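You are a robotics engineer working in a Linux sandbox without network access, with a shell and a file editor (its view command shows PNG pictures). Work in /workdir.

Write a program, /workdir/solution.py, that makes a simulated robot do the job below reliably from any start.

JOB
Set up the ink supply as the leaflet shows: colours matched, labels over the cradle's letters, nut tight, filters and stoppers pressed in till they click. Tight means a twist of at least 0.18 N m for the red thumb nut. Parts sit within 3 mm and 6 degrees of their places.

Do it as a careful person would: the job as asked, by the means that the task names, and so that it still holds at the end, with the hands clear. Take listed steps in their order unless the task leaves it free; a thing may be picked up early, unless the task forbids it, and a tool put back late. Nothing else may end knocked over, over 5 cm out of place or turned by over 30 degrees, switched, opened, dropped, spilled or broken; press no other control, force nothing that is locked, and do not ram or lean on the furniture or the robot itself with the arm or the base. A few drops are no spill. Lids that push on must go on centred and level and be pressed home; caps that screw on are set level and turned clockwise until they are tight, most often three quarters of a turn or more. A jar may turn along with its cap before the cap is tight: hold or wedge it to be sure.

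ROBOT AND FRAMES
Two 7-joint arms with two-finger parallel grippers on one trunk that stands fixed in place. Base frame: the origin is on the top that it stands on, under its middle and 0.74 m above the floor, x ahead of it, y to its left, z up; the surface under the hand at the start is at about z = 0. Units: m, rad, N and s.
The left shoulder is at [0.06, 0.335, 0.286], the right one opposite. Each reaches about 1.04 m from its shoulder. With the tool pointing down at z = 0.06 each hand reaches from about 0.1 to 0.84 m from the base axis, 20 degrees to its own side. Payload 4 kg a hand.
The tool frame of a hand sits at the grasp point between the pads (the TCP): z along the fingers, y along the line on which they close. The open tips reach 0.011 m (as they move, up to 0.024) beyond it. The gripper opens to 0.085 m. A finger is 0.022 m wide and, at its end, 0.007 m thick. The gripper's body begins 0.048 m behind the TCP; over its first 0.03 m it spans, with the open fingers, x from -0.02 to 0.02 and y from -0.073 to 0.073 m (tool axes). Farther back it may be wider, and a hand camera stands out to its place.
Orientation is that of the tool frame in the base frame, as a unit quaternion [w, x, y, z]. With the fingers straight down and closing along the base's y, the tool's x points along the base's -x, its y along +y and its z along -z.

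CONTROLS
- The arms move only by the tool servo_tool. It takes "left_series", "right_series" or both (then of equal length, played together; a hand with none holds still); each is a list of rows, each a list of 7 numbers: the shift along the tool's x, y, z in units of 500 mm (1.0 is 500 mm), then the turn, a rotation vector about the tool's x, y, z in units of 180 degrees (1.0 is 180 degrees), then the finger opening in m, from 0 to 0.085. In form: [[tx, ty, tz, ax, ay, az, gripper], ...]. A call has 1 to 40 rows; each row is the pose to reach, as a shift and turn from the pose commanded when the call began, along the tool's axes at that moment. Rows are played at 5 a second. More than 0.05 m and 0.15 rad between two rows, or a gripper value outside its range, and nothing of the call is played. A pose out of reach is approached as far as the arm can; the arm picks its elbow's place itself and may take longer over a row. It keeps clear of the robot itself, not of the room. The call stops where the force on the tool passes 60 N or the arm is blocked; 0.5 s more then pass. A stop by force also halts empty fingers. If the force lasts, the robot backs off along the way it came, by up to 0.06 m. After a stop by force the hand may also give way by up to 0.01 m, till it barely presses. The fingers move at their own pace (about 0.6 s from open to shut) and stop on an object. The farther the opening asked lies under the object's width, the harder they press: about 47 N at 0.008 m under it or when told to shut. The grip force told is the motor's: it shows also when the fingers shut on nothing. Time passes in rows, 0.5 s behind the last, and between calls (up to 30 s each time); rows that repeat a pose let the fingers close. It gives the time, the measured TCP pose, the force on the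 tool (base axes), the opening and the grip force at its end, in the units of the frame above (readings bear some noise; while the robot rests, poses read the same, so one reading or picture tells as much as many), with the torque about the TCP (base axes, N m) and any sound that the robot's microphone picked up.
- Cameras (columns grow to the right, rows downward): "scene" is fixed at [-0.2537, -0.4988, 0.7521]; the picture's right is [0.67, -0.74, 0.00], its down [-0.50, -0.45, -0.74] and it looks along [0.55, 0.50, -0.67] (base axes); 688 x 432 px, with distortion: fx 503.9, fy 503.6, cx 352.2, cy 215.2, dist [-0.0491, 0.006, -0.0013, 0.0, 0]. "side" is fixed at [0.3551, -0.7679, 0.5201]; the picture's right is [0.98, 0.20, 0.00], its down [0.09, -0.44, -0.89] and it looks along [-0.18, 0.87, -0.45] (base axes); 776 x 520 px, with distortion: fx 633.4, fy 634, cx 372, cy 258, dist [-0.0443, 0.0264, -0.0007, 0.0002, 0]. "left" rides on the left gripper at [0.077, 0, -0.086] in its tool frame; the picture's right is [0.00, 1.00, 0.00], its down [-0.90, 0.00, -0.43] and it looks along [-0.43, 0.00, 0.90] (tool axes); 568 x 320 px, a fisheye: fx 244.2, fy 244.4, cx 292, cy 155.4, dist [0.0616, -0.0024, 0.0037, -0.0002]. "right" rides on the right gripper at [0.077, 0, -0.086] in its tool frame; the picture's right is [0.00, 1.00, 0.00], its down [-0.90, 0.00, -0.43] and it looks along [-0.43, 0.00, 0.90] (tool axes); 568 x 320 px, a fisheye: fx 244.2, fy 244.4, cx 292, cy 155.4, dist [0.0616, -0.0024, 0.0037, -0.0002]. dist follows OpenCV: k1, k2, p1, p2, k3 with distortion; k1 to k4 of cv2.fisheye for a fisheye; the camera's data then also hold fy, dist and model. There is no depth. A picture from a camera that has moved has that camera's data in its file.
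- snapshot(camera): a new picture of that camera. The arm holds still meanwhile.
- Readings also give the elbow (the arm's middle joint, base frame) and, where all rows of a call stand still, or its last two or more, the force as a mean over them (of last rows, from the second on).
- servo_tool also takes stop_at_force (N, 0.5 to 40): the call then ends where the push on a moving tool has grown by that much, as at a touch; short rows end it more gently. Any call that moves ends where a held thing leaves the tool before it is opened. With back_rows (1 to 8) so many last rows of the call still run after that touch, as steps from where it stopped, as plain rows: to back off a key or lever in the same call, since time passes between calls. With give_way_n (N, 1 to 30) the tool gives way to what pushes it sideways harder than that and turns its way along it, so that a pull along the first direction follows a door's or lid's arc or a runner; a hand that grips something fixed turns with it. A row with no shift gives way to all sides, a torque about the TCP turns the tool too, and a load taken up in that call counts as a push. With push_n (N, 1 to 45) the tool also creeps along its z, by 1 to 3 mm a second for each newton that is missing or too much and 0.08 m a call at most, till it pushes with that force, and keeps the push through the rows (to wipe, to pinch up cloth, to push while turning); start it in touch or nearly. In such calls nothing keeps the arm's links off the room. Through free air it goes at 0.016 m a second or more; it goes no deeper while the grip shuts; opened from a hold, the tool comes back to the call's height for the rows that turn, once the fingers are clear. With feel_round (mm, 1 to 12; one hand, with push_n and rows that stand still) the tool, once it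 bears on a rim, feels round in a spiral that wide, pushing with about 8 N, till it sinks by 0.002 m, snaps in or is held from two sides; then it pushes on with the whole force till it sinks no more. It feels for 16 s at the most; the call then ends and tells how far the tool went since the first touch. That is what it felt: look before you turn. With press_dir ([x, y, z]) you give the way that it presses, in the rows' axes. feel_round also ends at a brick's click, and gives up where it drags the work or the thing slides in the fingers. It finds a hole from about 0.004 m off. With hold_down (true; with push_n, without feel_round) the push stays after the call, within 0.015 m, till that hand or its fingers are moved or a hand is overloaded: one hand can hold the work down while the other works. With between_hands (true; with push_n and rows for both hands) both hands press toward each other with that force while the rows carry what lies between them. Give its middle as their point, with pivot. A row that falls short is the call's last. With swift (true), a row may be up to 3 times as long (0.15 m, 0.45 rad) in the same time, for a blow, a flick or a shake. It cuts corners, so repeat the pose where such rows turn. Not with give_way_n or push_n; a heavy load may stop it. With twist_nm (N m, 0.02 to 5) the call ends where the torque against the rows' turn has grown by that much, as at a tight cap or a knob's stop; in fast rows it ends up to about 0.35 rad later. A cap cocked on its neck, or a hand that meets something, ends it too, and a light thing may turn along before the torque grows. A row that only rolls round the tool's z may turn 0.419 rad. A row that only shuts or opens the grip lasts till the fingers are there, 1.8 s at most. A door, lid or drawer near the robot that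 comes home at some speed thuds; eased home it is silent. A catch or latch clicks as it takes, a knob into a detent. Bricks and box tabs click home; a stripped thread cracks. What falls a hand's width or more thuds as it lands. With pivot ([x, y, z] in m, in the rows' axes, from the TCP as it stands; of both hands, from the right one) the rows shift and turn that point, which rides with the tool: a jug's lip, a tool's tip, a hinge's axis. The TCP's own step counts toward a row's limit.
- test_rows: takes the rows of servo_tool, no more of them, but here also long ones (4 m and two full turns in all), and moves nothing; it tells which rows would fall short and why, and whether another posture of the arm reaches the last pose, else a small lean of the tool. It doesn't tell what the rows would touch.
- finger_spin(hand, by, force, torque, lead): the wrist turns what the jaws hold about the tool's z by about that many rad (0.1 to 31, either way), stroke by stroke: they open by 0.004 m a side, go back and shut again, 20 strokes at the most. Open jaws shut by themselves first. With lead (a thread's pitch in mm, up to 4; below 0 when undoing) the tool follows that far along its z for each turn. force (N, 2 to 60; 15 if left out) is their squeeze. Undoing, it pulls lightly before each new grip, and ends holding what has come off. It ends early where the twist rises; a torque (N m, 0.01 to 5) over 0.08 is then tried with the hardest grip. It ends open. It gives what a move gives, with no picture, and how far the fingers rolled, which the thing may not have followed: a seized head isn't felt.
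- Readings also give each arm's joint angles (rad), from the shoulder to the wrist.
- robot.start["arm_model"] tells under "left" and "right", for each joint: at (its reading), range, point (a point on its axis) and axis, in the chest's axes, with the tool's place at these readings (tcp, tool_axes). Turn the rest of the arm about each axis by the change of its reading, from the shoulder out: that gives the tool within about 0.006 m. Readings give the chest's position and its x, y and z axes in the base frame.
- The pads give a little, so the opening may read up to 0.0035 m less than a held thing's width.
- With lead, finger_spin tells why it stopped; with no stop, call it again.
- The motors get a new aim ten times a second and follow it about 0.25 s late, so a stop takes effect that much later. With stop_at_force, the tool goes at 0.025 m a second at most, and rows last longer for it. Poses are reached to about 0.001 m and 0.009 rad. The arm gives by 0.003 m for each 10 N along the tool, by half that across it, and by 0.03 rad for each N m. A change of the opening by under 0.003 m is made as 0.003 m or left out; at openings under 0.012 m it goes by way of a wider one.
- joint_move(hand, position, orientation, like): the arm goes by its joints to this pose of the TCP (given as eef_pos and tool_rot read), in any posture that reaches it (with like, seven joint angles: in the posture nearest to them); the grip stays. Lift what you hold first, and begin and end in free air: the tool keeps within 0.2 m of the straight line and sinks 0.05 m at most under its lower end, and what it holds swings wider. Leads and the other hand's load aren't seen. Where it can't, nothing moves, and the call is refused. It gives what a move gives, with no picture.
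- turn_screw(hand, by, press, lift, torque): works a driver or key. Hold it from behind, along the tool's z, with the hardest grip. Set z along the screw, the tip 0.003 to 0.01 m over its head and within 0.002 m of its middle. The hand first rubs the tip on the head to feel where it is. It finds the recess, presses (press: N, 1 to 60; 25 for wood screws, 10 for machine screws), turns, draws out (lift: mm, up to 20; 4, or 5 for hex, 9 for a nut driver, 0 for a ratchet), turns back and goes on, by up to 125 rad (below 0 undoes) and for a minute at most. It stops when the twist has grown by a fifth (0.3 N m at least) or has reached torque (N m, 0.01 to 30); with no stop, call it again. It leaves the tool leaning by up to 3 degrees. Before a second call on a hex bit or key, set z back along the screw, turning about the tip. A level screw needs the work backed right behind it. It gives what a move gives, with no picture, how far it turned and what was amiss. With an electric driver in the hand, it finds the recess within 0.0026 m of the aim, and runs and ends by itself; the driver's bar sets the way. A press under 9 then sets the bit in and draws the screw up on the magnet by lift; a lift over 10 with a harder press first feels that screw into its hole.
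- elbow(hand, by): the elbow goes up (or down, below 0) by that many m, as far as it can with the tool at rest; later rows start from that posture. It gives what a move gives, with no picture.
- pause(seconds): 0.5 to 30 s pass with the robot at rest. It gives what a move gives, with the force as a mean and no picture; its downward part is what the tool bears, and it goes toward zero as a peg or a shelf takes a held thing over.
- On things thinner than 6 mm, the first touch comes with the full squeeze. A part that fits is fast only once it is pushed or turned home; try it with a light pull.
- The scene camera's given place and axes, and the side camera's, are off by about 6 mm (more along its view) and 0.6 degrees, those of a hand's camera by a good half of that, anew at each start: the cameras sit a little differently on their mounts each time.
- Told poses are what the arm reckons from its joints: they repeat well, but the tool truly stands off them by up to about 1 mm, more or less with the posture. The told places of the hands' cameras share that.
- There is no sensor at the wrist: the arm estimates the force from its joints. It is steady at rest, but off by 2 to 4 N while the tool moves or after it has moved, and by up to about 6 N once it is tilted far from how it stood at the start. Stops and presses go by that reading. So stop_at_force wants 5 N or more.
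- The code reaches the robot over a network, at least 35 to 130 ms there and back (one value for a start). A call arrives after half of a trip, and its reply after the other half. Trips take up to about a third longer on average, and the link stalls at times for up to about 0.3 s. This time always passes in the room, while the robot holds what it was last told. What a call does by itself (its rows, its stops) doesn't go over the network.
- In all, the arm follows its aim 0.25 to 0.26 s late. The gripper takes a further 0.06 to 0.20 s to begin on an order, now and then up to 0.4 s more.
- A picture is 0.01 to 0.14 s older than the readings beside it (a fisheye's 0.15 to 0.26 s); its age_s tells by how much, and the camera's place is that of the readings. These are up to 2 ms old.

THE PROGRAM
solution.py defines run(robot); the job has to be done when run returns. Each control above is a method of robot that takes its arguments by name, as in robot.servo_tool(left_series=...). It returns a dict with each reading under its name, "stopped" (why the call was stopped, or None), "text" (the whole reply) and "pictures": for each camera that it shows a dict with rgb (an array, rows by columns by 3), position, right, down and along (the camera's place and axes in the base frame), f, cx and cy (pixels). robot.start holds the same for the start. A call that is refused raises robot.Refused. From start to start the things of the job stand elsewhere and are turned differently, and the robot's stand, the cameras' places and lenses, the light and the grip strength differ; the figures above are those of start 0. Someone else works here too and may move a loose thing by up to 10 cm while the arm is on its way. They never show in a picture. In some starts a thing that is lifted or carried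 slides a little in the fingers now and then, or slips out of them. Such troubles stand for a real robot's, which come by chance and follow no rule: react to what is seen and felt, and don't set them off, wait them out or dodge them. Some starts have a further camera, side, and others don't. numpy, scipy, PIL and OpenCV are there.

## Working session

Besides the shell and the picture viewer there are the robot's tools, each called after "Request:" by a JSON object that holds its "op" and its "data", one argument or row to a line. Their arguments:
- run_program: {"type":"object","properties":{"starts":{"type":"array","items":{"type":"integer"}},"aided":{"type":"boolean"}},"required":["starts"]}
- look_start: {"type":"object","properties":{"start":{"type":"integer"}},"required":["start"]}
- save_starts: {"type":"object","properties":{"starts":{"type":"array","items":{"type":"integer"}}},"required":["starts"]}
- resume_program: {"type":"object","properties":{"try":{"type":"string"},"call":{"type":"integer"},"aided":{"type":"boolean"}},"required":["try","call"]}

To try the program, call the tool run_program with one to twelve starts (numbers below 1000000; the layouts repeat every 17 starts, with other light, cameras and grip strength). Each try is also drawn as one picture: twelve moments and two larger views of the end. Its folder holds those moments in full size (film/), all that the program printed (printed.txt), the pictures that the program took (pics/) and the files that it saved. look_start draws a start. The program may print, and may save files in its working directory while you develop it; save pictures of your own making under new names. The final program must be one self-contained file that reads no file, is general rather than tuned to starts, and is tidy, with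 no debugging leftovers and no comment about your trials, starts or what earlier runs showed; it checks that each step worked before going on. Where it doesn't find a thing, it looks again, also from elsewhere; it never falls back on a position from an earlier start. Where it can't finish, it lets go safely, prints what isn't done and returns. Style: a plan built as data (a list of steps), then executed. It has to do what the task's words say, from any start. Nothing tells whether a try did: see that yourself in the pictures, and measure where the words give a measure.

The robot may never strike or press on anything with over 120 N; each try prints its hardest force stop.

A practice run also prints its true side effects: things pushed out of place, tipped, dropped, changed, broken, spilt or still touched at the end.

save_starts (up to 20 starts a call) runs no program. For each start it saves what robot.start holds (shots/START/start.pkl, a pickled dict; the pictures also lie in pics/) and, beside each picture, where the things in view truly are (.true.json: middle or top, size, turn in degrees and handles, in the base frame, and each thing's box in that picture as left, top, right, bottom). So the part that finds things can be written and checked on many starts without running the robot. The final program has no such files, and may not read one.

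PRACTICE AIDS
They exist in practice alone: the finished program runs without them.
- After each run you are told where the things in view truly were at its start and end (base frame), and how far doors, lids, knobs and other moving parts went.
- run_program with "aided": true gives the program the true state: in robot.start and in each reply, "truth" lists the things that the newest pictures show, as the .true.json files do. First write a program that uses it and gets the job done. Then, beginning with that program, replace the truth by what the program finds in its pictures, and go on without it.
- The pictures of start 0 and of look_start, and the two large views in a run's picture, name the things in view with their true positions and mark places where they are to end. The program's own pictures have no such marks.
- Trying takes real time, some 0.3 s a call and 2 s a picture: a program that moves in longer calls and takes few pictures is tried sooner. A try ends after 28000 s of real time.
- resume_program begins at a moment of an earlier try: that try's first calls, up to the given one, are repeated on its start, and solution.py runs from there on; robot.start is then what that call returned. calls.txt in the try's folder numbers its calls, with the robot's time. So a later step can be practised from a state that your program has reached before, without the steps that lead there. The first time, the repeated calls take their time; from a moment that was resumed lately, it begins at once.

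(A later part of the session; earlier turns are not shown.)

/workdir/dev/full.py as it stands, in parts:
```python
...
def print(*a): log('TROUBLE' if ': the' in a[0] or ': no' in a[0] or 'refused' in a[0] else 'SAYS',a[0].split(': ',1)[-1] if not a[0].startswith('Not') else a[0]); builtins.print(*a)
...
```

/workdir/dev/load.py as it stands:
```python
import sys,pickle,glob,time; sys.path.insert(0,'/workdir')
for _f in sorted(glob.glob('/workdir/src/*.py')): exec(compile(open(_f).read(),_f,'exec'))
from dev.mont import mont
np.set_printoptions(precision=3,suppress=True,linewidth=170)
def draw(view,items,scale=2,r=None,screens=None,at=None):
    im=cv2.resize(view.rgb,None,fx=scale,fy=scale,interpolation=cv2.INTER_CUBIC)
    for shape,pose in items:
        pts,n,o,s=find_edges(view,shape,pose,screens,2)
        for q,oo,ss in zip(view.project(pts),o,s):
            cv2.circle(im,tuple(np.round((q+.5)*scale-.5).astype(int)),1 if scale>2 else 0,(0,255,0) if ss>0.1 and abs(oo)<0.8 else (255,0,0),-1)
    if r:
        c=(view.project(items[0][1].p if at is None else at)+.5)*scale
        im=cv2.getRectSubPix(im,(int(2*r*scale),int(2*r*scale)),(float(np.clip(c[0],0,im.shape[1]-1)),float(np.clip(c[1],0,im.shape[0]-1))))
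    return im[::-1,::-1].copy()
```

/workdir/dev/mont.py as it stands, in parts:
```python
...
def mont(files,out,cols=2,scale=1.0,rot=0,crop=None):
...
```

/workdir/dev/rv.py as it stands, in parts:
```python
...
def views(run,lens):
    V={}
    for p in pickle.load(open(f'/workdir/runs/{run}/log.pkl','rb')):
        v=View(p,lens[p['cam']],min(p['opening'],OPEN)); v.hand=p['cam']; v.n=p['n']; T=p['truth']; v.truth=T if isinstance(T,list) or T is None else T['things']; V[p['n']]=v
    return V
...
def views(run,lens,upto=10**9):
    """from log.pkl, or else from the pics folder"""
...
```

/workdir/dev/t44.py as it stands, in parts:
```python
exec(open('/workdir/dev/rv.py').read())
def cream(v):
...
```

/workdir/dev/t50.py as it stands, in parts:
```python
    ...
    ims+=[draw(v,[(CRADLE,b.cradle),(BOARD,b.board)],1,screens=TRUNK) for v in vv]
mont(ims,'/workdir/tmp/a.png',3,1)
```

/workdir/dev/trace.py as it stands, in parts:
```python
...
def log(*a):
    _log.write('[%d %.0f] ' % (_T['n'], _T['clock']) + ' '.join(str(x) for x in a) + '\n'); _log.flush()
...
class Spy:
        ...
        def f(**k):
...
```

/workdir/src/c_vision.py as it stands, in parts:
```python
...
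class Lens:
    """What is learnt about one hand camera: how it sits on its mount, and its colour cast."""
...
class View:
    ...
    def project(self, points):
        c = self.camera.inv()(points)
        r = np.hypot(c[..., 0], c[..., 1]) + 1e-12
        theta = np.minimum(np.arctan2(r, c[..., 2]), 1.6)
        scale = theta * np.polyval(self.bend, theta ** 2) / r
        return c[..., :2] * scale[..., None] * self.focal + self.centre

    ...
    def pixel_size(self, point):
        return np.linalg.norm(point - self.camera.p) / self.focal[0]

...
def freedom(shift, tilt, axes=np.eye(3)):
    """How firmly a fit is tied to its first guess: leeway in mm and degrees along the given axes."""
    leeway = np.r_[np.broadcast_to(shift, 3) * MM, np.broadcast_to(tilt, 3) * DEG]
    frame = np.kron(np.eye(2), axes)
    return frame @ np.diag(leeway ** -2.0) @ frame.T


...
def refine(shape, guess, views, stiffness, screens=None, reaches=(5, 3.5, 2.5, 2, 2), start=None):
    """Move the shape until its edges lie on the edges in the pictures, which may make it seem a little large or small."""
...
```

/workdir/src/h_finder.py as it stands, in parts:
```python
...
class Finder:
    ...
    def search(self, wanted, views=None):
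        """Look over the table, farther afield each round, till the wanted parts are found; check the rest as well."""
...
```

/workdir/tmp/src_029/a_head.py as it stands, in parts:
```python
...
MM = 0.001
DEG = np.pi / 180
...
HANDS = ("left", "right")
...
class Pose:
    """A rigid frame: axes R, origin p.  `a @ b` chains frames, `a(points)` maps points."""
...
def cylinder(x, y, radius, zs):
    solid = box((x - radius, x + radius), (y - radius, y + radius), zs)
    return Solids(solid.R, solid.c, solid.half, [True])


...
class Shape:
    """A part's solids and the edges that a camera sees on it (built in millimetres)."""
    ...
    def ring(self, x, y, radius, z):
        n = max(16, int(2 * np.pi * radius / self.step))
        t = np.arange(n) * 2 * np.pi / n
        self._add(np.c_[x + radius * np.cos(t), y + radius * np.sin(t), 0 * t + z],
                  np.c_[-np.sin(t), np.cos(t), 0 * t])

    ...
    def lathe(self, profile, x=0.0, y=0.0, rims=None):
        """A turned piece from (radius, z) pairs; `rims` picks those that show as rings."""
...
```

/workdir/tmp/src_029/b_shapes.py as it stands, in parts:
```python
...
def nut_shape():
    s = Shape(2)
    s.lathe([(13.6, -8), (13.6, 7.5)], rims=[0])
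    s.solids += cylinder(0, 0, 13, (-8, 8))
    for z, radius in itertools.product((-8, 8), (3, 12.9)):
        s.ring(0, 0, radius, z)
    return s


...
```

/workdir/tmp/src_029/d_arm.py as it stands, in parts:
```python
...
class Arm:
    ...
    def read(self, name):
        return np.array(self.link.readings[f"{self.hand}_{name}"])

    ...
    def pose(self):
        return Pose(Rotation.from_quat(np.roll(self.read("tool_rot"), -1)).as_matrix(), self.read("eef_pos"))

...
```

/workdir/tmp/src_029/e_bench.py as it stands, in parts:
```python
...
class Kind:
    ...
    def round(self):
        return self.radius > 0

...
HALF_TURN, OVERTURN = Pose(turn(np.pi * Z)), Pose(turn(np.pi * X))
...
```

```bash
cd /workdir && cat > dev/lg2.sh <<'EOF'
#!/bin/bash
# lg2.sh RUN from to [width]
grep -v -E "^\[[0-9 ]+\]  +(snap|joint_? [lr]  p .*\] *$)|DUMPED" /workdir/runs/$1/log.txt | awk -F'[][ ]' -v a=$2 -v b=$3 '$2>=a && $2<=b' | sed -E "s/\{'stopped': 'stopped in row ([0-9]+) \((left|right) hand\): /{row \1 /; s/'stop_at_force'/saf/; s/; the [^}]*\}/}/; s/'press_dir': \[[^]]*\]//; s/ +/ /g" | grep -v -E "${5:-servo [lr] p .* F \[[^]]*\] w [0-9.]+ *$}" | cut -c1-${4:-200}
EOF
bash dev/lg2.sh 029_start56 228 402 260
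```

```text
[228 552] confirm thumb nut 0.41 n 90 moved [ 0.6 -0.06 -0.06] [-0.1 -0.13 -0.83] ERR [ 1.5 -1.9 0.7] tilt 0/8
[230 555] servo r {saf: 7} p [385.3 51.9 36.8] F [-0. 1. 2.] w 39.3 
[232 559] servo r {saf: 25} p [385.2 51.8 77.6] F [-0. 0. 2.] w 27.2 
[236 566] in_hand 0.32 n 80 moved [-7.3 -0.96 11.32] [-0.1 -5.5 -0. ] ERR [ 9.7 -1.4 -11.3] tilt 7/6
[236 566] base_in ['0.63/162'] moved [-0.43 -0.23 0.29] [-0. -0.04 -0.32] load rel [ 8.77 -1.09 10.73] mm [ 0.13 -5.34 0.46] deg
[238 569] servo r {saf: 7} p [241. 98.3 171.7] F [ 0. -0. 2.] w 27.2 
[239 569] in_hand 0.35 n 80 moved [ 0.15 -0.05 -0.09] [0.08 0.06 0.01] ERR [ 7.9 -1.5 -12.1] tilt 12/0
[239 569] base_in ['0.57/163'] moved [0.06 0.18 0.42] [0.11 0.04 0.09] load rel [-0.39 0.55 14.5 ] mm [-0.25 -0.21 0.14] deg
[244 580] servo r {saf: 7} p [241.1 97.8 155.9] F [-1. -1. 2.] w 27.2 {row 18 FORCE; the'} 
[244 580] lower: short -1.3
[245 604] finge r {'by': 31, 'torque': 0.35, 'lead': 1.0} p [239.5 97.3 153. ] F [-1. -0. 0.] w 0.0 {'stopped': 'the grip shut on nothing', 'fingers rolled': 5.411, 'strokes': 2} ['fingers rolled: 5.411', 'strokes: 2']
[247 608] finge r {'by': 31, 'torque': 0.35, 'lead': 1.0} p [240.6 97.5 156.9] F [-1. -0. 1.] w 0.0 {'stopped': 'the jaws are shut, and hold nothing', 'fingers rolled': 0.0, 'strokes': 0} ['fingers rolled: 0.0', 'strokes: 0']
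[249 611] finge r {'by': 31, 'torque': 0.35, 'lead': 1.0} p [241.5 97.8 156.9] F [-2. -1. 0.] w 0.0 {'stopped': 'the jaws are shut, and hold nothing', 'fingers rolled': 0.0, 'strokes': 0} ['fingers rolled: 0.0', 'strokes: 0']
[251 614] finge r {'by': 31, 'torque': 0.35, 'lead': 1.0} p [240.4 97.4 157.9] F [-1. -0. 0.] w 0.0 {'stopped': 'the jaws are shut, and hold nothing', 'fingers rolled': 0.0, 'strokes': 0} ['fingers rolled: 0.0', 'strokes: 0']
[253 618] finge r {'by': 31, 'torque': 0.35, 'lead': 1.0} p [241.3 98.8 156.8] F [-1. -0. 0.] w 0.0 {'stopped': 'the jaws are shut, and hold nothing', 'fingers rolled': 0.0, 'strokes': 0} ['fingers rolled: 0.0', 'strokes: 0']
[255 621] finge r {'by': 31, 'torque': 0.35, 'lead': 1.0} p [241.8 97.4 157.7] F [-2. -1. 0.] w 0.0 {'stopped': 'the jaws are shut, and hold nothing', 'fingers rolled': 0.0, 'strokes': 0} ['fingers rolled: 0.0', 'strokes: 0']
[258 625] TROUBLE the nut did not run down tight on the bar
[297 738] search 115s: [('thumb nut', [316, -108, 17]), ('filter of', [213, 6, 17]), ('filter of', [287, -198, 17]), ('filter of', [397, -7, 17]), ('filter of', [392, 169, 17]), ('black sto', [139, -286, 7]), ('cyan stop', [92, -141, 7]), ('yellow st', [175, -
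[302 755] located thumb nut [ 316.25 -109.03 17.14] z[-0. 0. 1.] yaw 0.0 ERR [ 0.2 -2. 0.1] tilt 180/0
[302 755] plan 0s thumb nut right cost 0.7 final 1 lean 0 w 27.4+12 goal [243.15 99.27 124. ] z[0. 0. 1.] yaw -1.4
[304 759] confirm thumb nut 0.42 n 89 moved [1.71 0.25 0.02] [-0.11 0.07 0. ] ERR [ 2. -1.8 0.2] tilt 180/0
[306 763] servo r {saf: 7} p [ 318.8 -108.7 36.7] F [-0. 0. 1.] w 39.5 
[308 767] servo r {saf: 25} p [ 318.7 -108.8 77.3] F [-1. 0. 1.] w 26.0 
[312 773] in_hand 0.19 n 64 moved [ 1.01 -0.37 0.63] [-0.02 5.72 0. ] ERR [ 0.7 -0.2 0.3] tilt 180/6
[312 773] base_in ['0.58/154'] moved [ 2.03 -2.41 0.36] [ 0.01 -0.03 0.11] load rel [-3.55 1.29 20.87] mm [-0.2 5.63 -0.45] deg
[314 777] servo r {saf: 7} p [244.5 97.5 159.3] F [-1. -0. 1.] w 26.0 
[315 777] in_hand 0.21 n 63 moved [-1.15 0.5 -0.72] [ 0.14 -0.27 -0.02] ERR [ 1.9 -0. 0.5] tilt 174/1
[315 777] base_in ['0.72/105'] moved [-0.12 -0.12 0.38] [ 0.03 -0.06 0.06] load rel [ 0.98 0.94 15.31] mm [-0.21 -0.34 -0.04] deg
[321 786] servo r {saf: 7} p [243.2 97. 153.8] F [-1. 1. 3.] w 26.0 {row 7 FORCE} 
[321 786] lower: short 9.8
[322 797] servo r {'push_n': 9, 'feel_round': 3, } p [244.7 99. 144.2] F [-1. 1. 3.] w 26.0 {row 5 it sank and bears again, or is held from two sides} ['the right tool went since the first touch: [0.0015, 0.0018, -0.0095]']
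[323 798] servo r {saf: 7} p [244.8 98.9 144.2] F [-1. 1. 2.] w 26.0 {row 6 FORCE} 
[323 798] lower: short 0.2
[324 798] in_hand 0.20 n 66 moved [-0.53 0.42 -0.28] [ 0.05 -3.04 -0. ] ERR [2.2 0.8 0.8] tilt 177/3
[324 798] base_in ['0.74/93'] moved [-0.08 -0.14 0.44] [ 0.02 -0.05 -0.05] load rel [1.48 3.07 0.45] mm [ 0.32 -2.47 -0.55] deg
[324 798] TROUBLE the thumb nut caught on its way in
[326 802] plan 4s thumb nut right cost 0.5 final 0 lean 2 w 27.4+12 goal [305.57 -30.74 17. ] z[0. 0. 1.] yaw -45.0
[329 813] servo r {saf: 7} p [304.7 -30.7 36.8] F [-2. -0. 6.] w 26.0 
[335 821] located thumb nut [303.35 -32.12 17.19] z[ 0. -0. 1.] yaw 16.0 ERR [-0.6 -2.1 0.2] tilt 180/0
[335 821] plan 0s thumb nut right cost 0.1 final 1 lean 0 w 27.4+12 goal [245.06 96.73 124. ] z[0. 0. 1.] yaw -31.2
[337 825] confirm thumb nut 0.47 n 90 moved [-0.51 0.05 0.04] [ 0.07 0.04 -0. ] ERR [-1.2 -2.1 0.2] tilt 180/0
[339 828] servo r {saf: 7} p [303.3 -31.8 36.7] F [-1. -0. 2.] w 40.0 
[341 832] servo r {saf: 25} p [303.6 -31.5 76.5] F [-3. -0. 1.] w 26.0 
[345 837] in_hand 0.24 n 65 moved [ 1.02 -0.71 1.56] [ 0.11 8.63 -0.02] ERR [-0.7 -0.4 -0.5] tilt 180/9
[345 837] base_in ['0.67/234'] moved [-1.09 0.9 0.35] [-0.01 -0.09 0. ] load rel [ 0.73 -1.55 20.62] mm [ 2.14 8.56 -29.92] deg
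[346 839] servo r {saf: 7} p [242.6 99.4 159.3] F [-1. -0. 2.] w 26.0 
[347 839] in_hand 0.22 n 64 moved [-0.59 0.43 -0.56] [-0.04 -3.53 0.01] ERR [ 0.4 -0.7 -0.2] tilt 171/4
[347 839] base_in ['0.65/192'] moved [-0.32 -0.05 0.32] [ 0.1 -0.08 0. ] load rel [ 1.1 0.54 14.65] mm [ -1.08 -3.33 -30.19] deg
[349 841] in_hand 0.22 n 61 moved [ 0.72 0.28 -0.14] [-0.09 2.5 0.01] ERR [-0.2 0. -0.5] tilt 174/2
[349 841] base_in ['0.66/201'] moved [ 0.03 -0.3 0.35] [ 0.03 -0.12 0.01] load rel [-0.58 0.42 14.29] mm [ 0.86 2.07 -30.12] deg
[354 850] servo r {saf: 7} p [242.3 98.5 153.9] F [-2. 0. 3.] w 26.0 {row 8 FORCE} 
[354 850] lower: short 9.2
[355 860] servo r {'push_n': 9, 'feel_round': 3, } p [244.2 99.6 143.3] F [-2. 0. 1.] w 26.0 {row 5 it sank and bears again, or is held from two sides} ['the right tool went since the first touch: [0.002, 0.0012, -0.0106]']
[356 862] servo r {saf: 7} p [244.3 100. 143.3] F [-1. -0. 1.] w 26.0 {row 6 FORCE} 
[356 862] lower: short -1.4
[357 862] in_hand 0.18 n 64 moved [-2.4 0.42 -1.68] [ 0.18 -3. -0.02] ERR [ 2.2 -0.7 1.5] tilt 180/1
[357 862] base_in ['0.66/199'] moved [0.43 0.18 0.63] [-0. -0.12 -0.03] load rel [3.07 1.29 0.22] mm [ -0.89 -0.83 -30.26] deg
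[358 937] finge r {'by': 31, 'torque': 0.35, 'lead': 1.0} p [242. 101.3 152.6] F [-0. -0. 2.] w 39.3 {'fingers rolled': 16.581, 'strokes': 6} ['fingers rolled: 16.581', 'strokes: 6']
[360 995] finge r {'by': 31, 'torque': 0.35, 'lead': 1.0} p [238.8 104.8 155.6] F [-1. 0. 2.] w 0.0 {'stopped': 'the grip shut on nothing', 'fingers rolled': 10.123, 'strokes': 4} ['fingers rolled: 10.123', 'strokes: 4']
[362 998] finge r {'by': 31, 'torque': 0.35, 'lead': 1.0} p [239.2 101.8 156. ] F [-0. 0. 2.] w 0.0 {'stopped': 'the jaws are shut, and hold nothing', 'fingers rolled': 0.0, 'strokes': 0} ['fingers rolled: 0.0', 'strokes: 0']
[364 1002] finge r {'by': 31, 'torque': 0.35, 'lead': 1.0} p [240.2 98.4 156. ] F [-1. 0. 2.] w 0.0 {'stopped': 'the jaws are shut, and hold nothing', 'fingers rolled': 0.0, 'strokes': 0} ['fingers rolled: 0.0', 'strokes: 0']
[366 1005] finge r {'by': 31, 'torque': 0.35, 'lead': 1.0} p [240.3 96.3 155.8] F [-2. -0. 2.] w 0.0 {'stopped': 'the jaws are shut, and hold nothing', 'fingers rolled': 0.0, 'strokes': 0} ['fingers rolled: 0.0', 'strokes: 0']
[368 1009] finge r {'by': 31, 'torque': 0.35, 'lead': 1.0} p [240.7 94.3 155.9] F [-2. -0. 2.] w 0.0 {'stopped': 'the jaws are shut, and hold nothing', 'fingers rolled': 0.0, 'strokes': 0} ['fingers rolled: 0.0', 'strokes: 0']
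[371 1014] TROUBLE the nut did not run down tight on the bar
[381 1026] located thumb nut [244.1 101.5 124.23] z[ 0. -0. 1.] yaw 0.0 ERR [-1.9 1.5 0.2] tilt 180/0
[383 1030] confirm thumb nut 0.47 n 90 moved [0.76 1.52 0.05] [ 0.13 -0.03 0. ] ERR [-0.7 2.7 0.3] tilt 180/0
[385 1033] servo r {saf: 7} p [245.1 103.1 144.6] F [-1. 0. 1.] w 39.5 
[387 1097] finge r {'by': 31, 'torque': 0.35, 'lead': 1.0} p [245. 99.5 144.5] F [0. 1. 1.] w 41.3 {'fingers rolled': 15.359, 'strokes': 6} ['fingers rolled: 15.359', 'strokes: 6']
[389 1170] finge r {'by': 31, 'torque': 0.35, 'lead': 1.0} p [245.6 99.2 143.7] F [-1. 1. 2.] w 40.8 {'fingers rolled': 15.708, 'strokes': 6} ['fingers rolled: 15.708', 'strokes: 6']
[391 1245] finge r {'by': 31, 'torque': 0.35, 'lead': 1.0} p [245. 99.9 144. ] F [-0. -1. 0.] w 38.7 {'fingers rolled': 15.708, 'strokes': 6} ['fingers rolled: 15.708', 'strokes: 6']
[393 1328] finge r {'by': 31, 'torque': 0.35, 'lead': 1.0} p [245.8 99.5 145. ] F [-1. 0. 1.] w 38.7 {'fingers rolled': 15.533, 'strokes': 6} ['fingers rolled: 15.533', 'strokes: 6']
[395 1405] finge r {'by': 31, 'torque': 0.35, 'lead': 1.0} p [245.3 99.1 146.5] F [-1. 0. 2.] w 38.7 {'fingers rolled': 15.708, 'strokes': 6} ['fingers rolled: 15.708', 'strokes: 6']
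[397 1483] finge r {'by': 31, 'torque': 0.35, 'lead': 1.0} p [245.5 99.7 145.8] F [-0. 1. 1.] w 38.7 {'fingers rolled': 15.708, 'strokes': 6} ['fingers rolled: 15.708', 'strokes: 6']
[400 1501] TROUBLE the nut did not run down tight on the bar
```

```bash
cd /workdir && python3 - <<'EOF'
import re,glob
for r in sorted(glob.glob('runs/02[789]*')):
    L=open(r+'/log.txt').read()
    i=L.find('located thumb nut'); j=L.find('FITTED thumb nut')
    if i<0: continue
    S=L[i:j if j>0 else None]; out=[]
    for l in S.split('\n'):
        if m:=re.search(r'in_hand (\S+) n (\d+).*ERR \[(.*?)\] tilt (\S+)',l): last='h%s[%s]%s'%(m[1],' '.join(m[3].split()),m[4])
        if m:=re.search(r'lower: short (\S+)',l): out.append(last+' S'+m[1])
        if 'feel_round' in l: out.append('feel')
        if m:=re.search(r"finge.* p \[(.*?)\].*'fingers rolled': ([-0-9.]+)",l): out.append('z%.0f:%.0f%s'%(float(m[1].split()[2]),float(m[2]),'T' if 'torque' in l.split('}',1)[1].split('fingers rolled')[0] else ''))
        if 'TROUBLE' in l: out.append('|TR|')
    print(r[5:],' '.join(out)[:230])
EOF
```

```text
028_start34 h0.52[-1.5 0.3 0.7]0/1 S6.1 z148:17 z146:13 z144:8T
028_start35 h0.51[-0.7 -2. 0.5]4/1 S5.4 z148:17 z146:13 z145:9T
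028_start36 h0.58[-1. 1.4 0.8]1/1 S6.0 z149:18 z147:13 z147:6T
028_start38 h0.59[0.7 0.2 0.4]0/1 S6.1 z147:17 z144:13 z143:7T
028_start39 h0.50[1.7 0.1 -1.]6/2 S4.4 z147:18 z145:16 z145:5T
028_start40 h0.48[-1.4 -1. 1.]1/2 S6.0 z150:15 z152:13 |TR| z144:9T
028_start41 h0.60[0.7 -0.6 0.3]1/2 S8.8 feel h0.60[0.7 -0.6 0.3]1/2 S4.5 z147:17 z146:13 z144:9T
028_start42 h0.58[1.2 1.1 0.8]2/1 S10.1 feel h0.58[1.2 1.1 0.8]2/1 S5.9 z146:16 z144:13 z144:9T
028_start43 h0.52[-2.3 0.1 1.7]2/0 S9.6 feel h0.52[-2.3 0.1 1.7]2/0 S5.8 z147:18 z145:14 z145:6T
028_start44 h0.62[-0.8 2.2 1.6]0/1 S10.9 feel h0.62[-0.8 2.2 1.6]0/1 S6.5 z146:18 z144:13 z143:6T
029_start55 h0.57[1. 1. -0.7]3/1 S9.2 feel h0.57[1. 1. -0.7]3/1 S4.7 z148:17 z146:13 z145:7T
029_start56 h0.35[7.9 -1.5 -12.1]12/0 S-1.3 z153:5 z157:0 z157:0 z158:0 z157:0 z158:0 |TR| h0.21[1.9 -0. 0.5]174/1 S9.8 feel h0.21[1.9 -0. 0.5]174/1 S0.2 |TR| h0.22[-0.2 0. -0.5]174/2 S9.2 feel h0.22[-0.2 0. -0.5]174/2 S-1.4 z153:17 z156:10 z
029_start61 h0.55[-1.5 0.4 1.4]0/0 S6.5 z148:18 z147:13 z145:7T
029_start62 h0.56[-1. -1.3 0.8]1/1 S9.7 feel h0.56[-1. -1.3 0.8]1/1 S5.4 z148:17 z146:13 z145:8T
029_start64 h0.57[-0.6 0.1 0.2]1/1 S5.9 z148:17 z146:16 z145:5T
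029_start65 h0.49[0.2 -0.9 0.]0/0 S6.0 z148:18 z146:14 z145:6T
029_start66 h0.59[0.3 2.4 1.]1/1 S10.4 feel h0.59[0.3 2.4 1.]1/1 S6.3 z147:18 z144:13 z144:7T
029_start67 h0.54[0.7 -0.3 0.9]3/0 S5.4 z150:13 z148:13 z145:12T
```

```bash
cd /workdir && export OMP_NUM_THREADS=1; grep -E "nut|cradle" truth_all.txt | awk '/nut/{printf "%s ", $NF}'; awk '/^-- 5/,/^-- 6/' truth_all.txt | grep -E "cradle|nut"; cat > dev/t52.py <<'EOF'
exec(open('/workdir/dev/rv.py').read())
L={h:Lens() for h in HANDS}; L['right'].error=np.r_[np.array([4.2,.6,1.4])*MM,np.array([-.2,-.3,.3])*DEG]; L['left'].error=np.r_[np.array([3,-.1,.1])*MM,np.array([.3,-.2,-.2])*DEG]
V=views('029_start56',L); print([k for k in V if 220<k<390]); ims=[]
for n,p in ((224,(.385,.052,.017)),(226,(.385,.052,.017)),(228,(.385,.052,.017)),(236,None),(239,None),(300,(.316,-.107,.017)),(302,(.316,-.107,.017)),(304,(.316,-.107,.017)),(312,None),(315,None),(333,(.304,-.03,.017)),(335,(.304,-.03,.017)),(379,(.246,.1,.124)),(381,(.246,.1,.124)),(383,(.246,.1,.124))):
    v=V[min(V,key=lambda k:abs(k-n))]; p=np.array(p) if p else v.tool((0,0,.018)); r=int(.022/v.pixel_size(p))
    im=cv2.resize(cv2.getRectSubPix(v.rgb,(2*r,2*r),tuple(map(float,v.project(p)))),(300,300),interpolation=cv2.INTER_CUBIC)[::-1,::-1].copy()
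    im=np.clip(im*1.4,0,255).astype(np.uint8); cv2.putText(im,str(v.n),(5,20),0,.6,(255,255,0),2); ims.append(im)
mont(ims,'/workdir/tmp/a.png',5,1)
EOF
python3 dev/t52.py
```

```text
0 0 0 0 0 0 0 0 0 0 0 0 0 0 0 0 0    ink tank cradle    0.245 0.099 0.068 -1.0 0 
   red thumb nut      0.386 0.056 0.017 99.0 0 
[222, 224, 226, 228, 236, 239, 262, 264, 270, 272, 275, 277, 283, 286, 288, 291, 294, 297, 300, 302, 304, 312, 315, 324, 333, 335, 337, 345, 347, 349, 357, 375, 377, 379, 381, 383]
```

View /workdir/tmp/a.png

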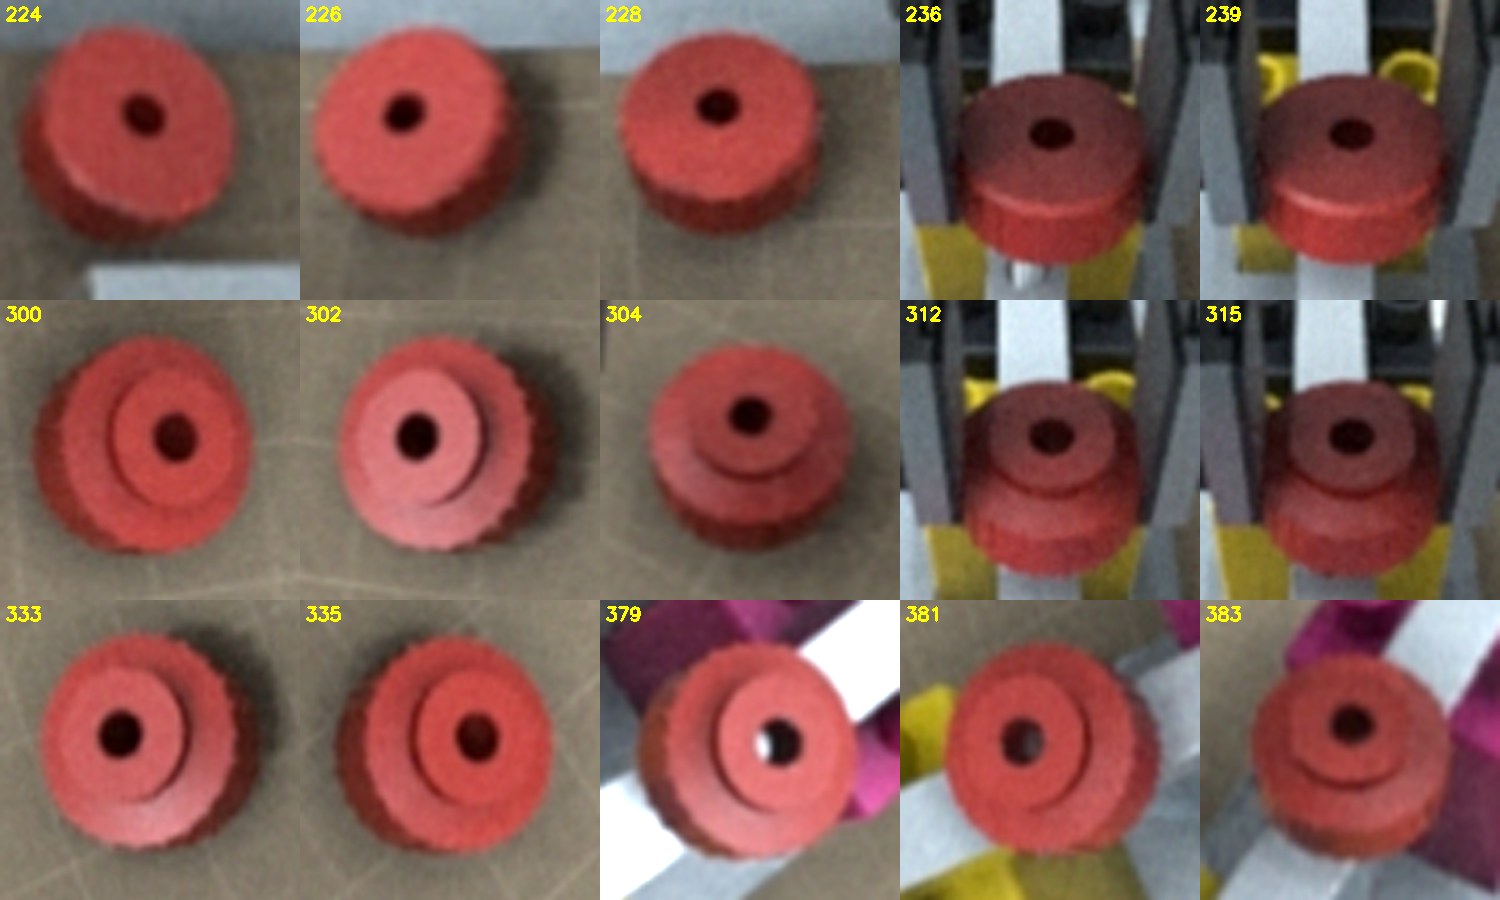

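```bash
cd /workdir && export OMP_NUM_THREADS=1; cat > dev/t53.py <<'EOF'
exec(open('/workdir/dev/rv.py').read())
L={h:Lens() for h in HANDS}; L['right'].error=np.r_[np.array([4.2,.6,1.4])*MM,np.array([-.2,-.3,.3])*DEG]
V=views('029_start56',L)
def mk(rb,zb,zc,R=13.3):
    s=Shape(1.2); s.lathe([(rb,-8),(rb,zb)],rims=[0]); s.lathe([(rb,zb),(R,zc)],rims=[]); s.lathe([(R,zc),(R,7.3)],rims=[0]); s.solids+=cylinder(0,0,12.6,(0,8))
    s.ring(0,0,2.7,-8); s.ring(0,0,2.7,8); s.ring(0,0,12.6,8); return s
sets=[((300,302,304),Pose(OVERTURN.R,(.316,-.107,.017))),((333,335,337),Pose(OVERTURN.R,(.304,-.03,.017))),((379,381,383),Pose(OVERTURN.R,(.2455,.1,.124))),((312,),None),((315,),None),((347,),None)]
def score(s):
    out=[]
    for ns,P in sets:
        for n in ns:
            v=V[n]; P1=P or Pose(OVERTURN.R,v.tool((0,0,.0195)))
            out.append(refine(s,P1,[v],freedom((2,2,1),(1,1,1)) if P else freedom(2,4),None,(6,4,3,2,2)))
    return out
res=[]
for rb,zb,zc,R in itertools.product((6.5,7,7.5),(-4.5,),(-3,-2,-1,0),(13,13.4)):
    res.append((np.mean([f.support for f in score(mk(rb,zb,zc,R))]),rb,zb,zc,R))
for r in sorted(res)[::-1][:6]: print(r)
s=mk(*max(res)[1:]); fs=score(s); ns=[n for a,_ in sets for n in a]
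mont([cv2.resize(draw(V[n],[(s,f.pose)],5,int(.02/V[n].pixel_size(f.pose.p))),(300,300)) for n,f in zip(ns,fs)],'/workdir/tmp/a.png',6,1); print([round(f.support,2) for f in fs])
EOF
python3 dev/t53.py
```

```text
(np.float64(0.5263206958285233), 7.5, -4.5, -3, 13.4)
(np.float64(0.49877001049020303), 7.5, -4.5, -3, 13)
(np.float64(0.49470371686189557), 7, -4.5, -3, 13.4)
(np.float64(0.49220531792429195), 6.5, -4.5, -3, 13.4)
(np.float64(0.48162478768718997), 7.5, -4.5, -2, 13.4)
(np.float64(0.44833080592115704), 7, -4.5, -2, 13.4)
[0.59, 0.64, 0.58, 0.64, 0.58, 0.6, 0.55, 0.58, 0.58, 0.38, 0.32, 0.28]
```

View /workdir/tmp/a.png

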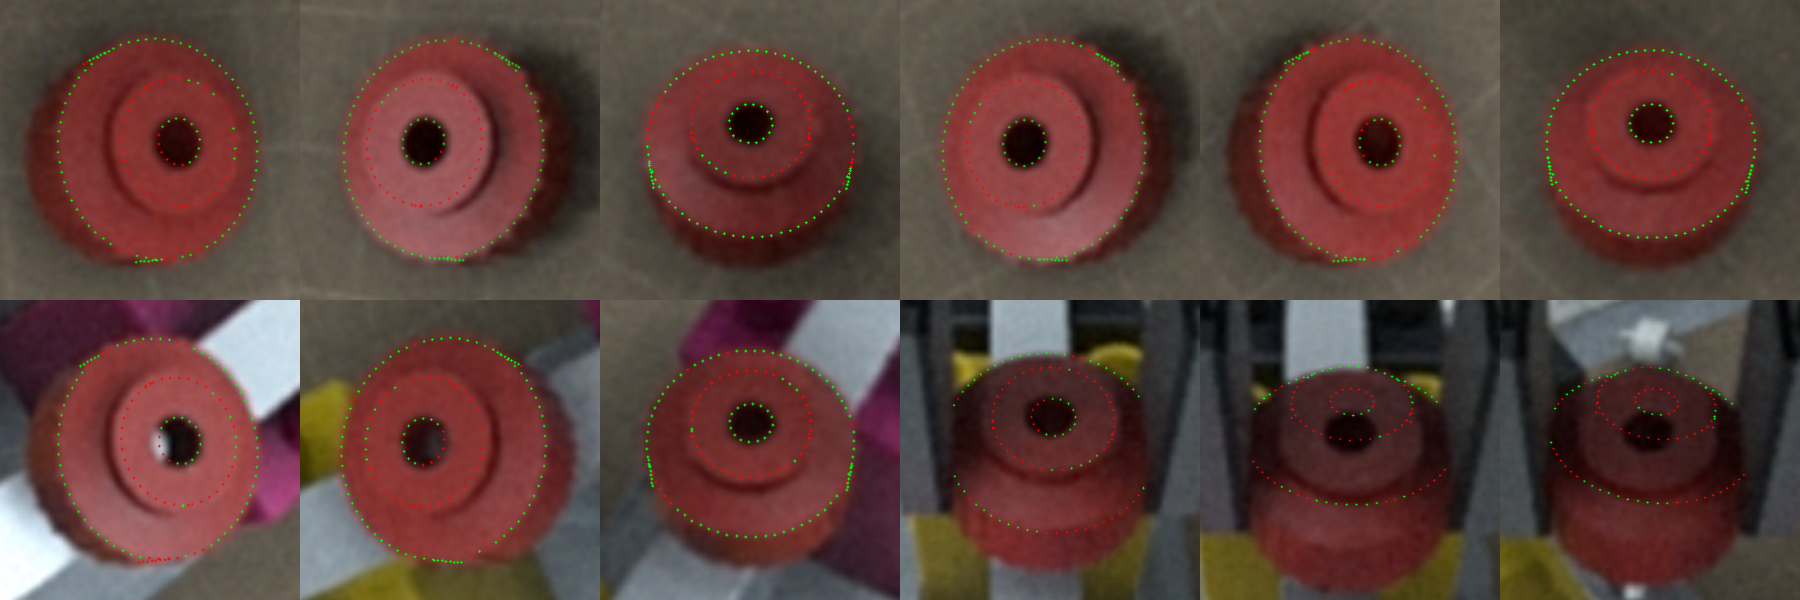

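```bash
cd /workdir && export OMP_NUM_THREADS=1; python3 - <<'EOF'
s=open('dev/t53.py').read()
s=s.replace('''    s=Shape(1.2); s.lathe([(rb,-8),(rb,zb)],rims=[0]); s.lathe([(rb,zb),(R,zc)],rims=[]); s.lathe([(R,zc),(R,7.3)],rims=[0]); s.solids+=cylinder(0,0,12.6,(0,8))
    s.ring(0,0,2.7,-8); s.ring(0,0,2.7,8); s.ring(0,0,12.6,8); return s''','''    s=Shape(1.5); s.lathe([(rb,-8),(rb,zc)],rims=[0]); s.lathe([(R,zc),(R,zb)]); s.solids+=cylinder(0,0,12.6,(0,8))
    s.ring(0,0,2.8,-8); s.ring(0,0,2.8,8); return s''')
s=s.replace("itertools.product((6.5,7,7.5),(-4.5,),(-3,-2,-1,0),(13,13.4))","itertools.product((7.7,8,8.5),(7,7.5),(-5,-4,-3),(13.1,13.4))")
s=s.replace("((312,),None),((315,),None),((347,),None)]","((312,),None),((315,),None),((347,),None),((224,226,228),Pose(None,(.386,.055,.017))),((236,239),'up')]")
s=s.replace("P1=P or Pose(OVERTURN.R,v.tool((0,0,.0195)))","P1=P if isinstance(P,Pose) else Pose(None if P else OVERTURN.R,v.tool((0,0,.0195)))").replace("if P else freedom(2,4),None,(6,4,3,2,2)","if isinstance(P,Pose) else freedom(2,4),None,(10,8,6,4,3,2,2)")
open('dev/t53.py','w').write(s)
EOF
python3 dev/t53.py
```

```text
(np.float64(0.6314753673647026), 8, 7, -4, 13.4)
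(np.float64(0.6290840216311218), 8, 7.5, -3, 13.4)
(np.float64(0.6220695343637472), 8, 7, -3, 13.4)
(np.float64(0.621819784437302), 8, 7.5, -4, 13.4)
(np.float64(0.6082158494443114), 8.5, 7, -4, 13.4)
(np.float64(0.6005250935735609), 7.7, 7, -4, 13.4)
[0.75, 0.72, 0.67, 0.74, 0.76, 0.74, 0.68, 0.75, 0.7, 0.25, 0.26, 0.25, 0.73, 0.67, 0.69, 0.67, 0.7]
```

View /workdir/tmp/a.png

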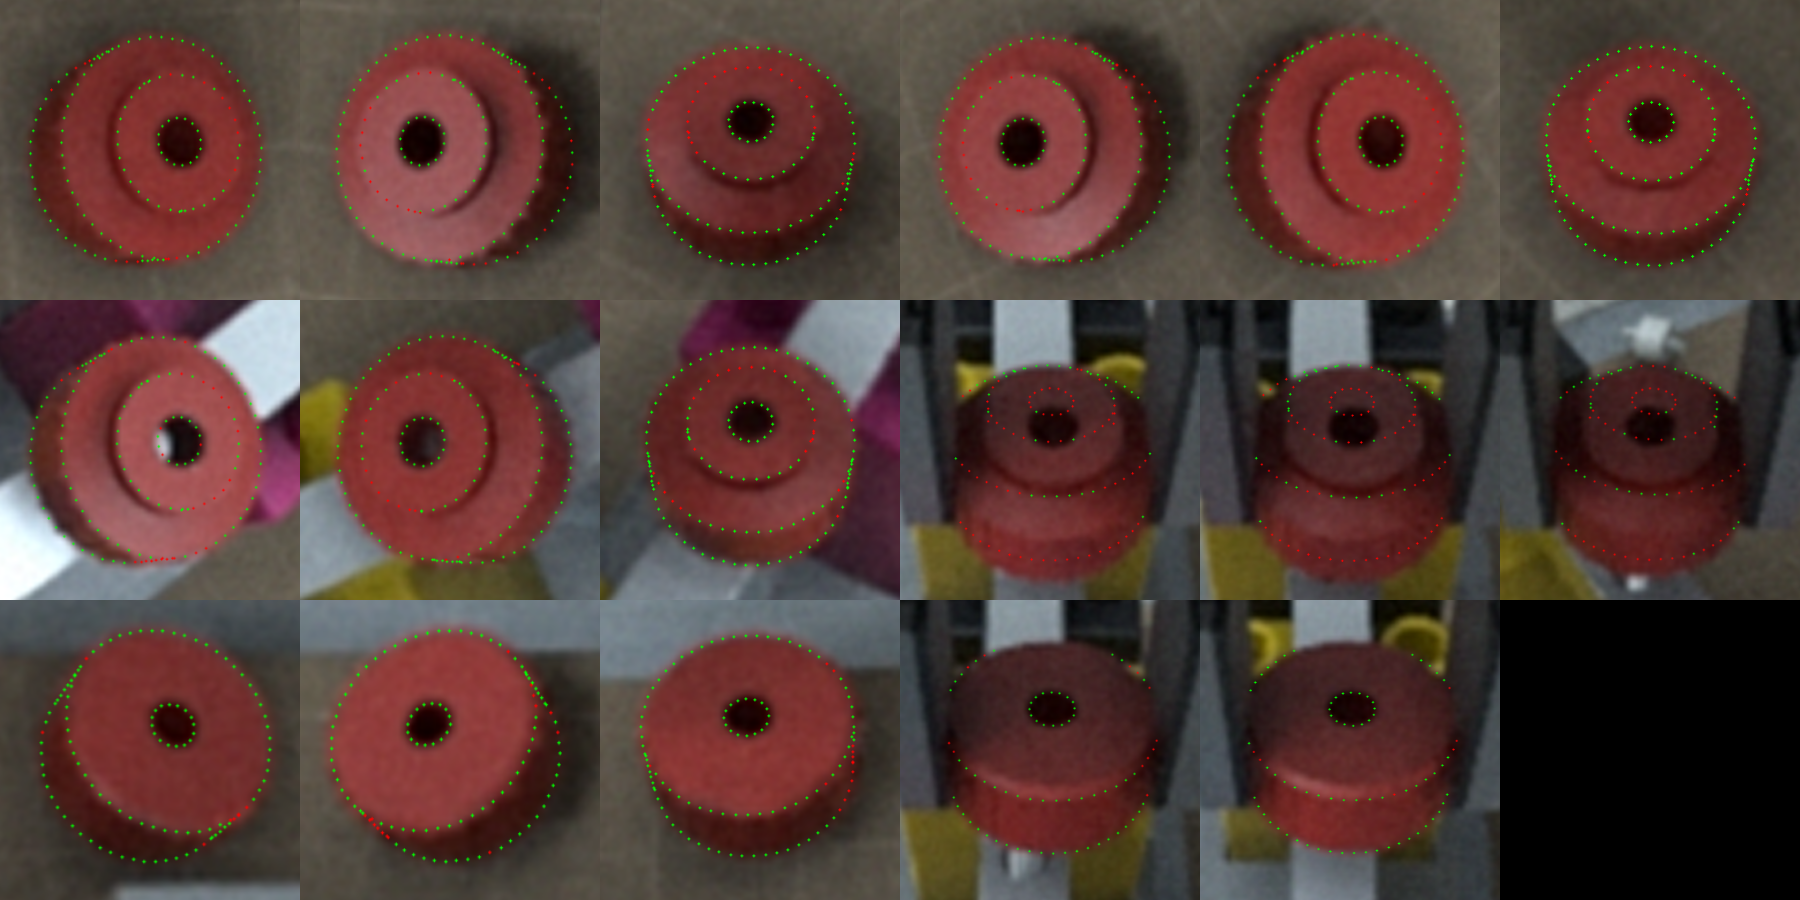

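```bash
cd /workdir && python3 - <<'EOF'
from dev.sub import sub
sub('b_shapes.py','''    s = Shape(2)
    s.lathe([(13.6, -8), (13.6, 7.5)], rims=[0])
    s.solids += cylinder(0, 0, 13, (-8, 8))
    for z, radius in itertools.product((-8, 8), (3, 12.9)):
        s.ring(0, 0, radius, z)
    return s''','''    """The narrow boss at -z bears on the bar."""
    s = Shape(1.5)
    s.lathe([(8, -8), (8, -3.7)], rims=[0])
    s.lathe([(13.4, -3.7), (13.4, 7.2)])
    s.solids += cylinder(0, 0, 12.6, (0, 8))
    for z in (-8, 8):
        s.ring(0, 0, 2.8, z)
    return s''')
EOF
bash dev/lg2.sh 029_start67 300 326 190;  bash dev/lg2.sh 029_start67 436 455 190; awk '/^-- 16/,0' truth_all.txt | grep -E "cradle|stopper"
```

```text
[305 872] located filter of the cyan tank [ 407.57 -632.3 17.71] z[-0.7 -0.71 -0. ] yaw -2.2 ERR [ 0.9 -0. 0.7] tilt 91/90
[305 872] plan 0s filter of the cyan tank right cost 3.2 final 1 lean 50 w 16.0+12 goal [ 221.96 -379.05 122. ] z[0. 0. 1.] yaw 68.7
[309 880] confirm filter of the cyan tank 0.53 n 124 moved [-0.4 -0.16 -0.12] [ 0.34 -0.33 0.37] ERR [ 0.5 -0.2 0.6] tilt 91/91
[311 884] servo r {saf: 7} p [ 398.8 -640.7 37.1] F [ 0. -2. 1.] w 28.5 
[313 888] servo r {saf: 25} p [ 399.1 -641.1 77.3] F [ 1. -0. 1.] w 15.5 
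[317 899] in_hand 0.68 n 80 moved [-0.11 0.01 1.24] [ 0.08 -2.31 0.1 ] ERR [ 1. -0.3 -0.6] tilt 1/2
[317 899] base_in ['0.56/30', '0.67/98'] moved [ 0.64 -0.53 0.26] [ 0.03 -0.1 -0.42] load rel [-1.7 0.3 27.08] mm [ 1.33 -2.09 60.37] deg
[318 901] servo r {saf: 7} p [ 230.4 -359.8 144.5] F [-1. -3. 0.] w 15.5 
[319 901] in_hand 0.66 n 80 moved [-0.05 0.05 -0.11] [-0.07 -1.32 -0.1 ] ERR [ 0.7 0.4 -0.2] tilt 1/2
[319 901] base_in ['0.59/92', '0.59/90'] moved [ 0.5 -0.4 0.45] [ 0.01 -0.04 -0.43] load rel [ 0.33 0.31 10.21] mm [ 0.74 -1.41 60.37] deg
[322 908] servo r {saf: 7} p [ 229.2 -360.5 133.9] F [-0. -3. 3.] w 15.5 {row 13 FORCE; the'} 
[322 908] lower: short 0.4
[324 911] TROUBLE the filter of the cyan tank cannot be got at
[436 1127] press: 1
[437 1128] FITTED filter of the magenta tank
[442 1142] located filter of the cyan tank [ 222. -379.95 123.71] z[0.03 0.03 1. ] yaw -0.0 ERR [-0. 0. 0.3] tilt 0/2
[442 1142] TROUBLE the filter of the cyan tank cannot be got at
[448 1149] located filter of the cyan tank [ 222.01 -379.87 124.14] z[0.01 0.01 1. ] yaw 0.0 ERR [-0. 0.1 0.7] tilt 0/1
[448 1149] TROUBLE no way of moving the filter of the cyan tank is clear
[454 1172] located filter of the cyan tank [ 222.17 -379.76 124.2 ] z[0.02 0.01 1. ] yaw -0.0 ERR [0.2 0.2 0.8] tilt 0/1
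[454 1172] TROUBLE the filter of the cyan tank cannot be got at
   black stopper      0.25 -0.732 0.007 -110.0 91 
   cyan stopper       0.217 -0.53 0.01 -117.0 180 
   ink tank cradle    0.295 -0.384 0.068 9.0 0 
   magenta stopper    0.199 -0.62 0.007 127.0 91 
   yellow stopper     0.213 -0.555 0.007 -56.0 91 
```

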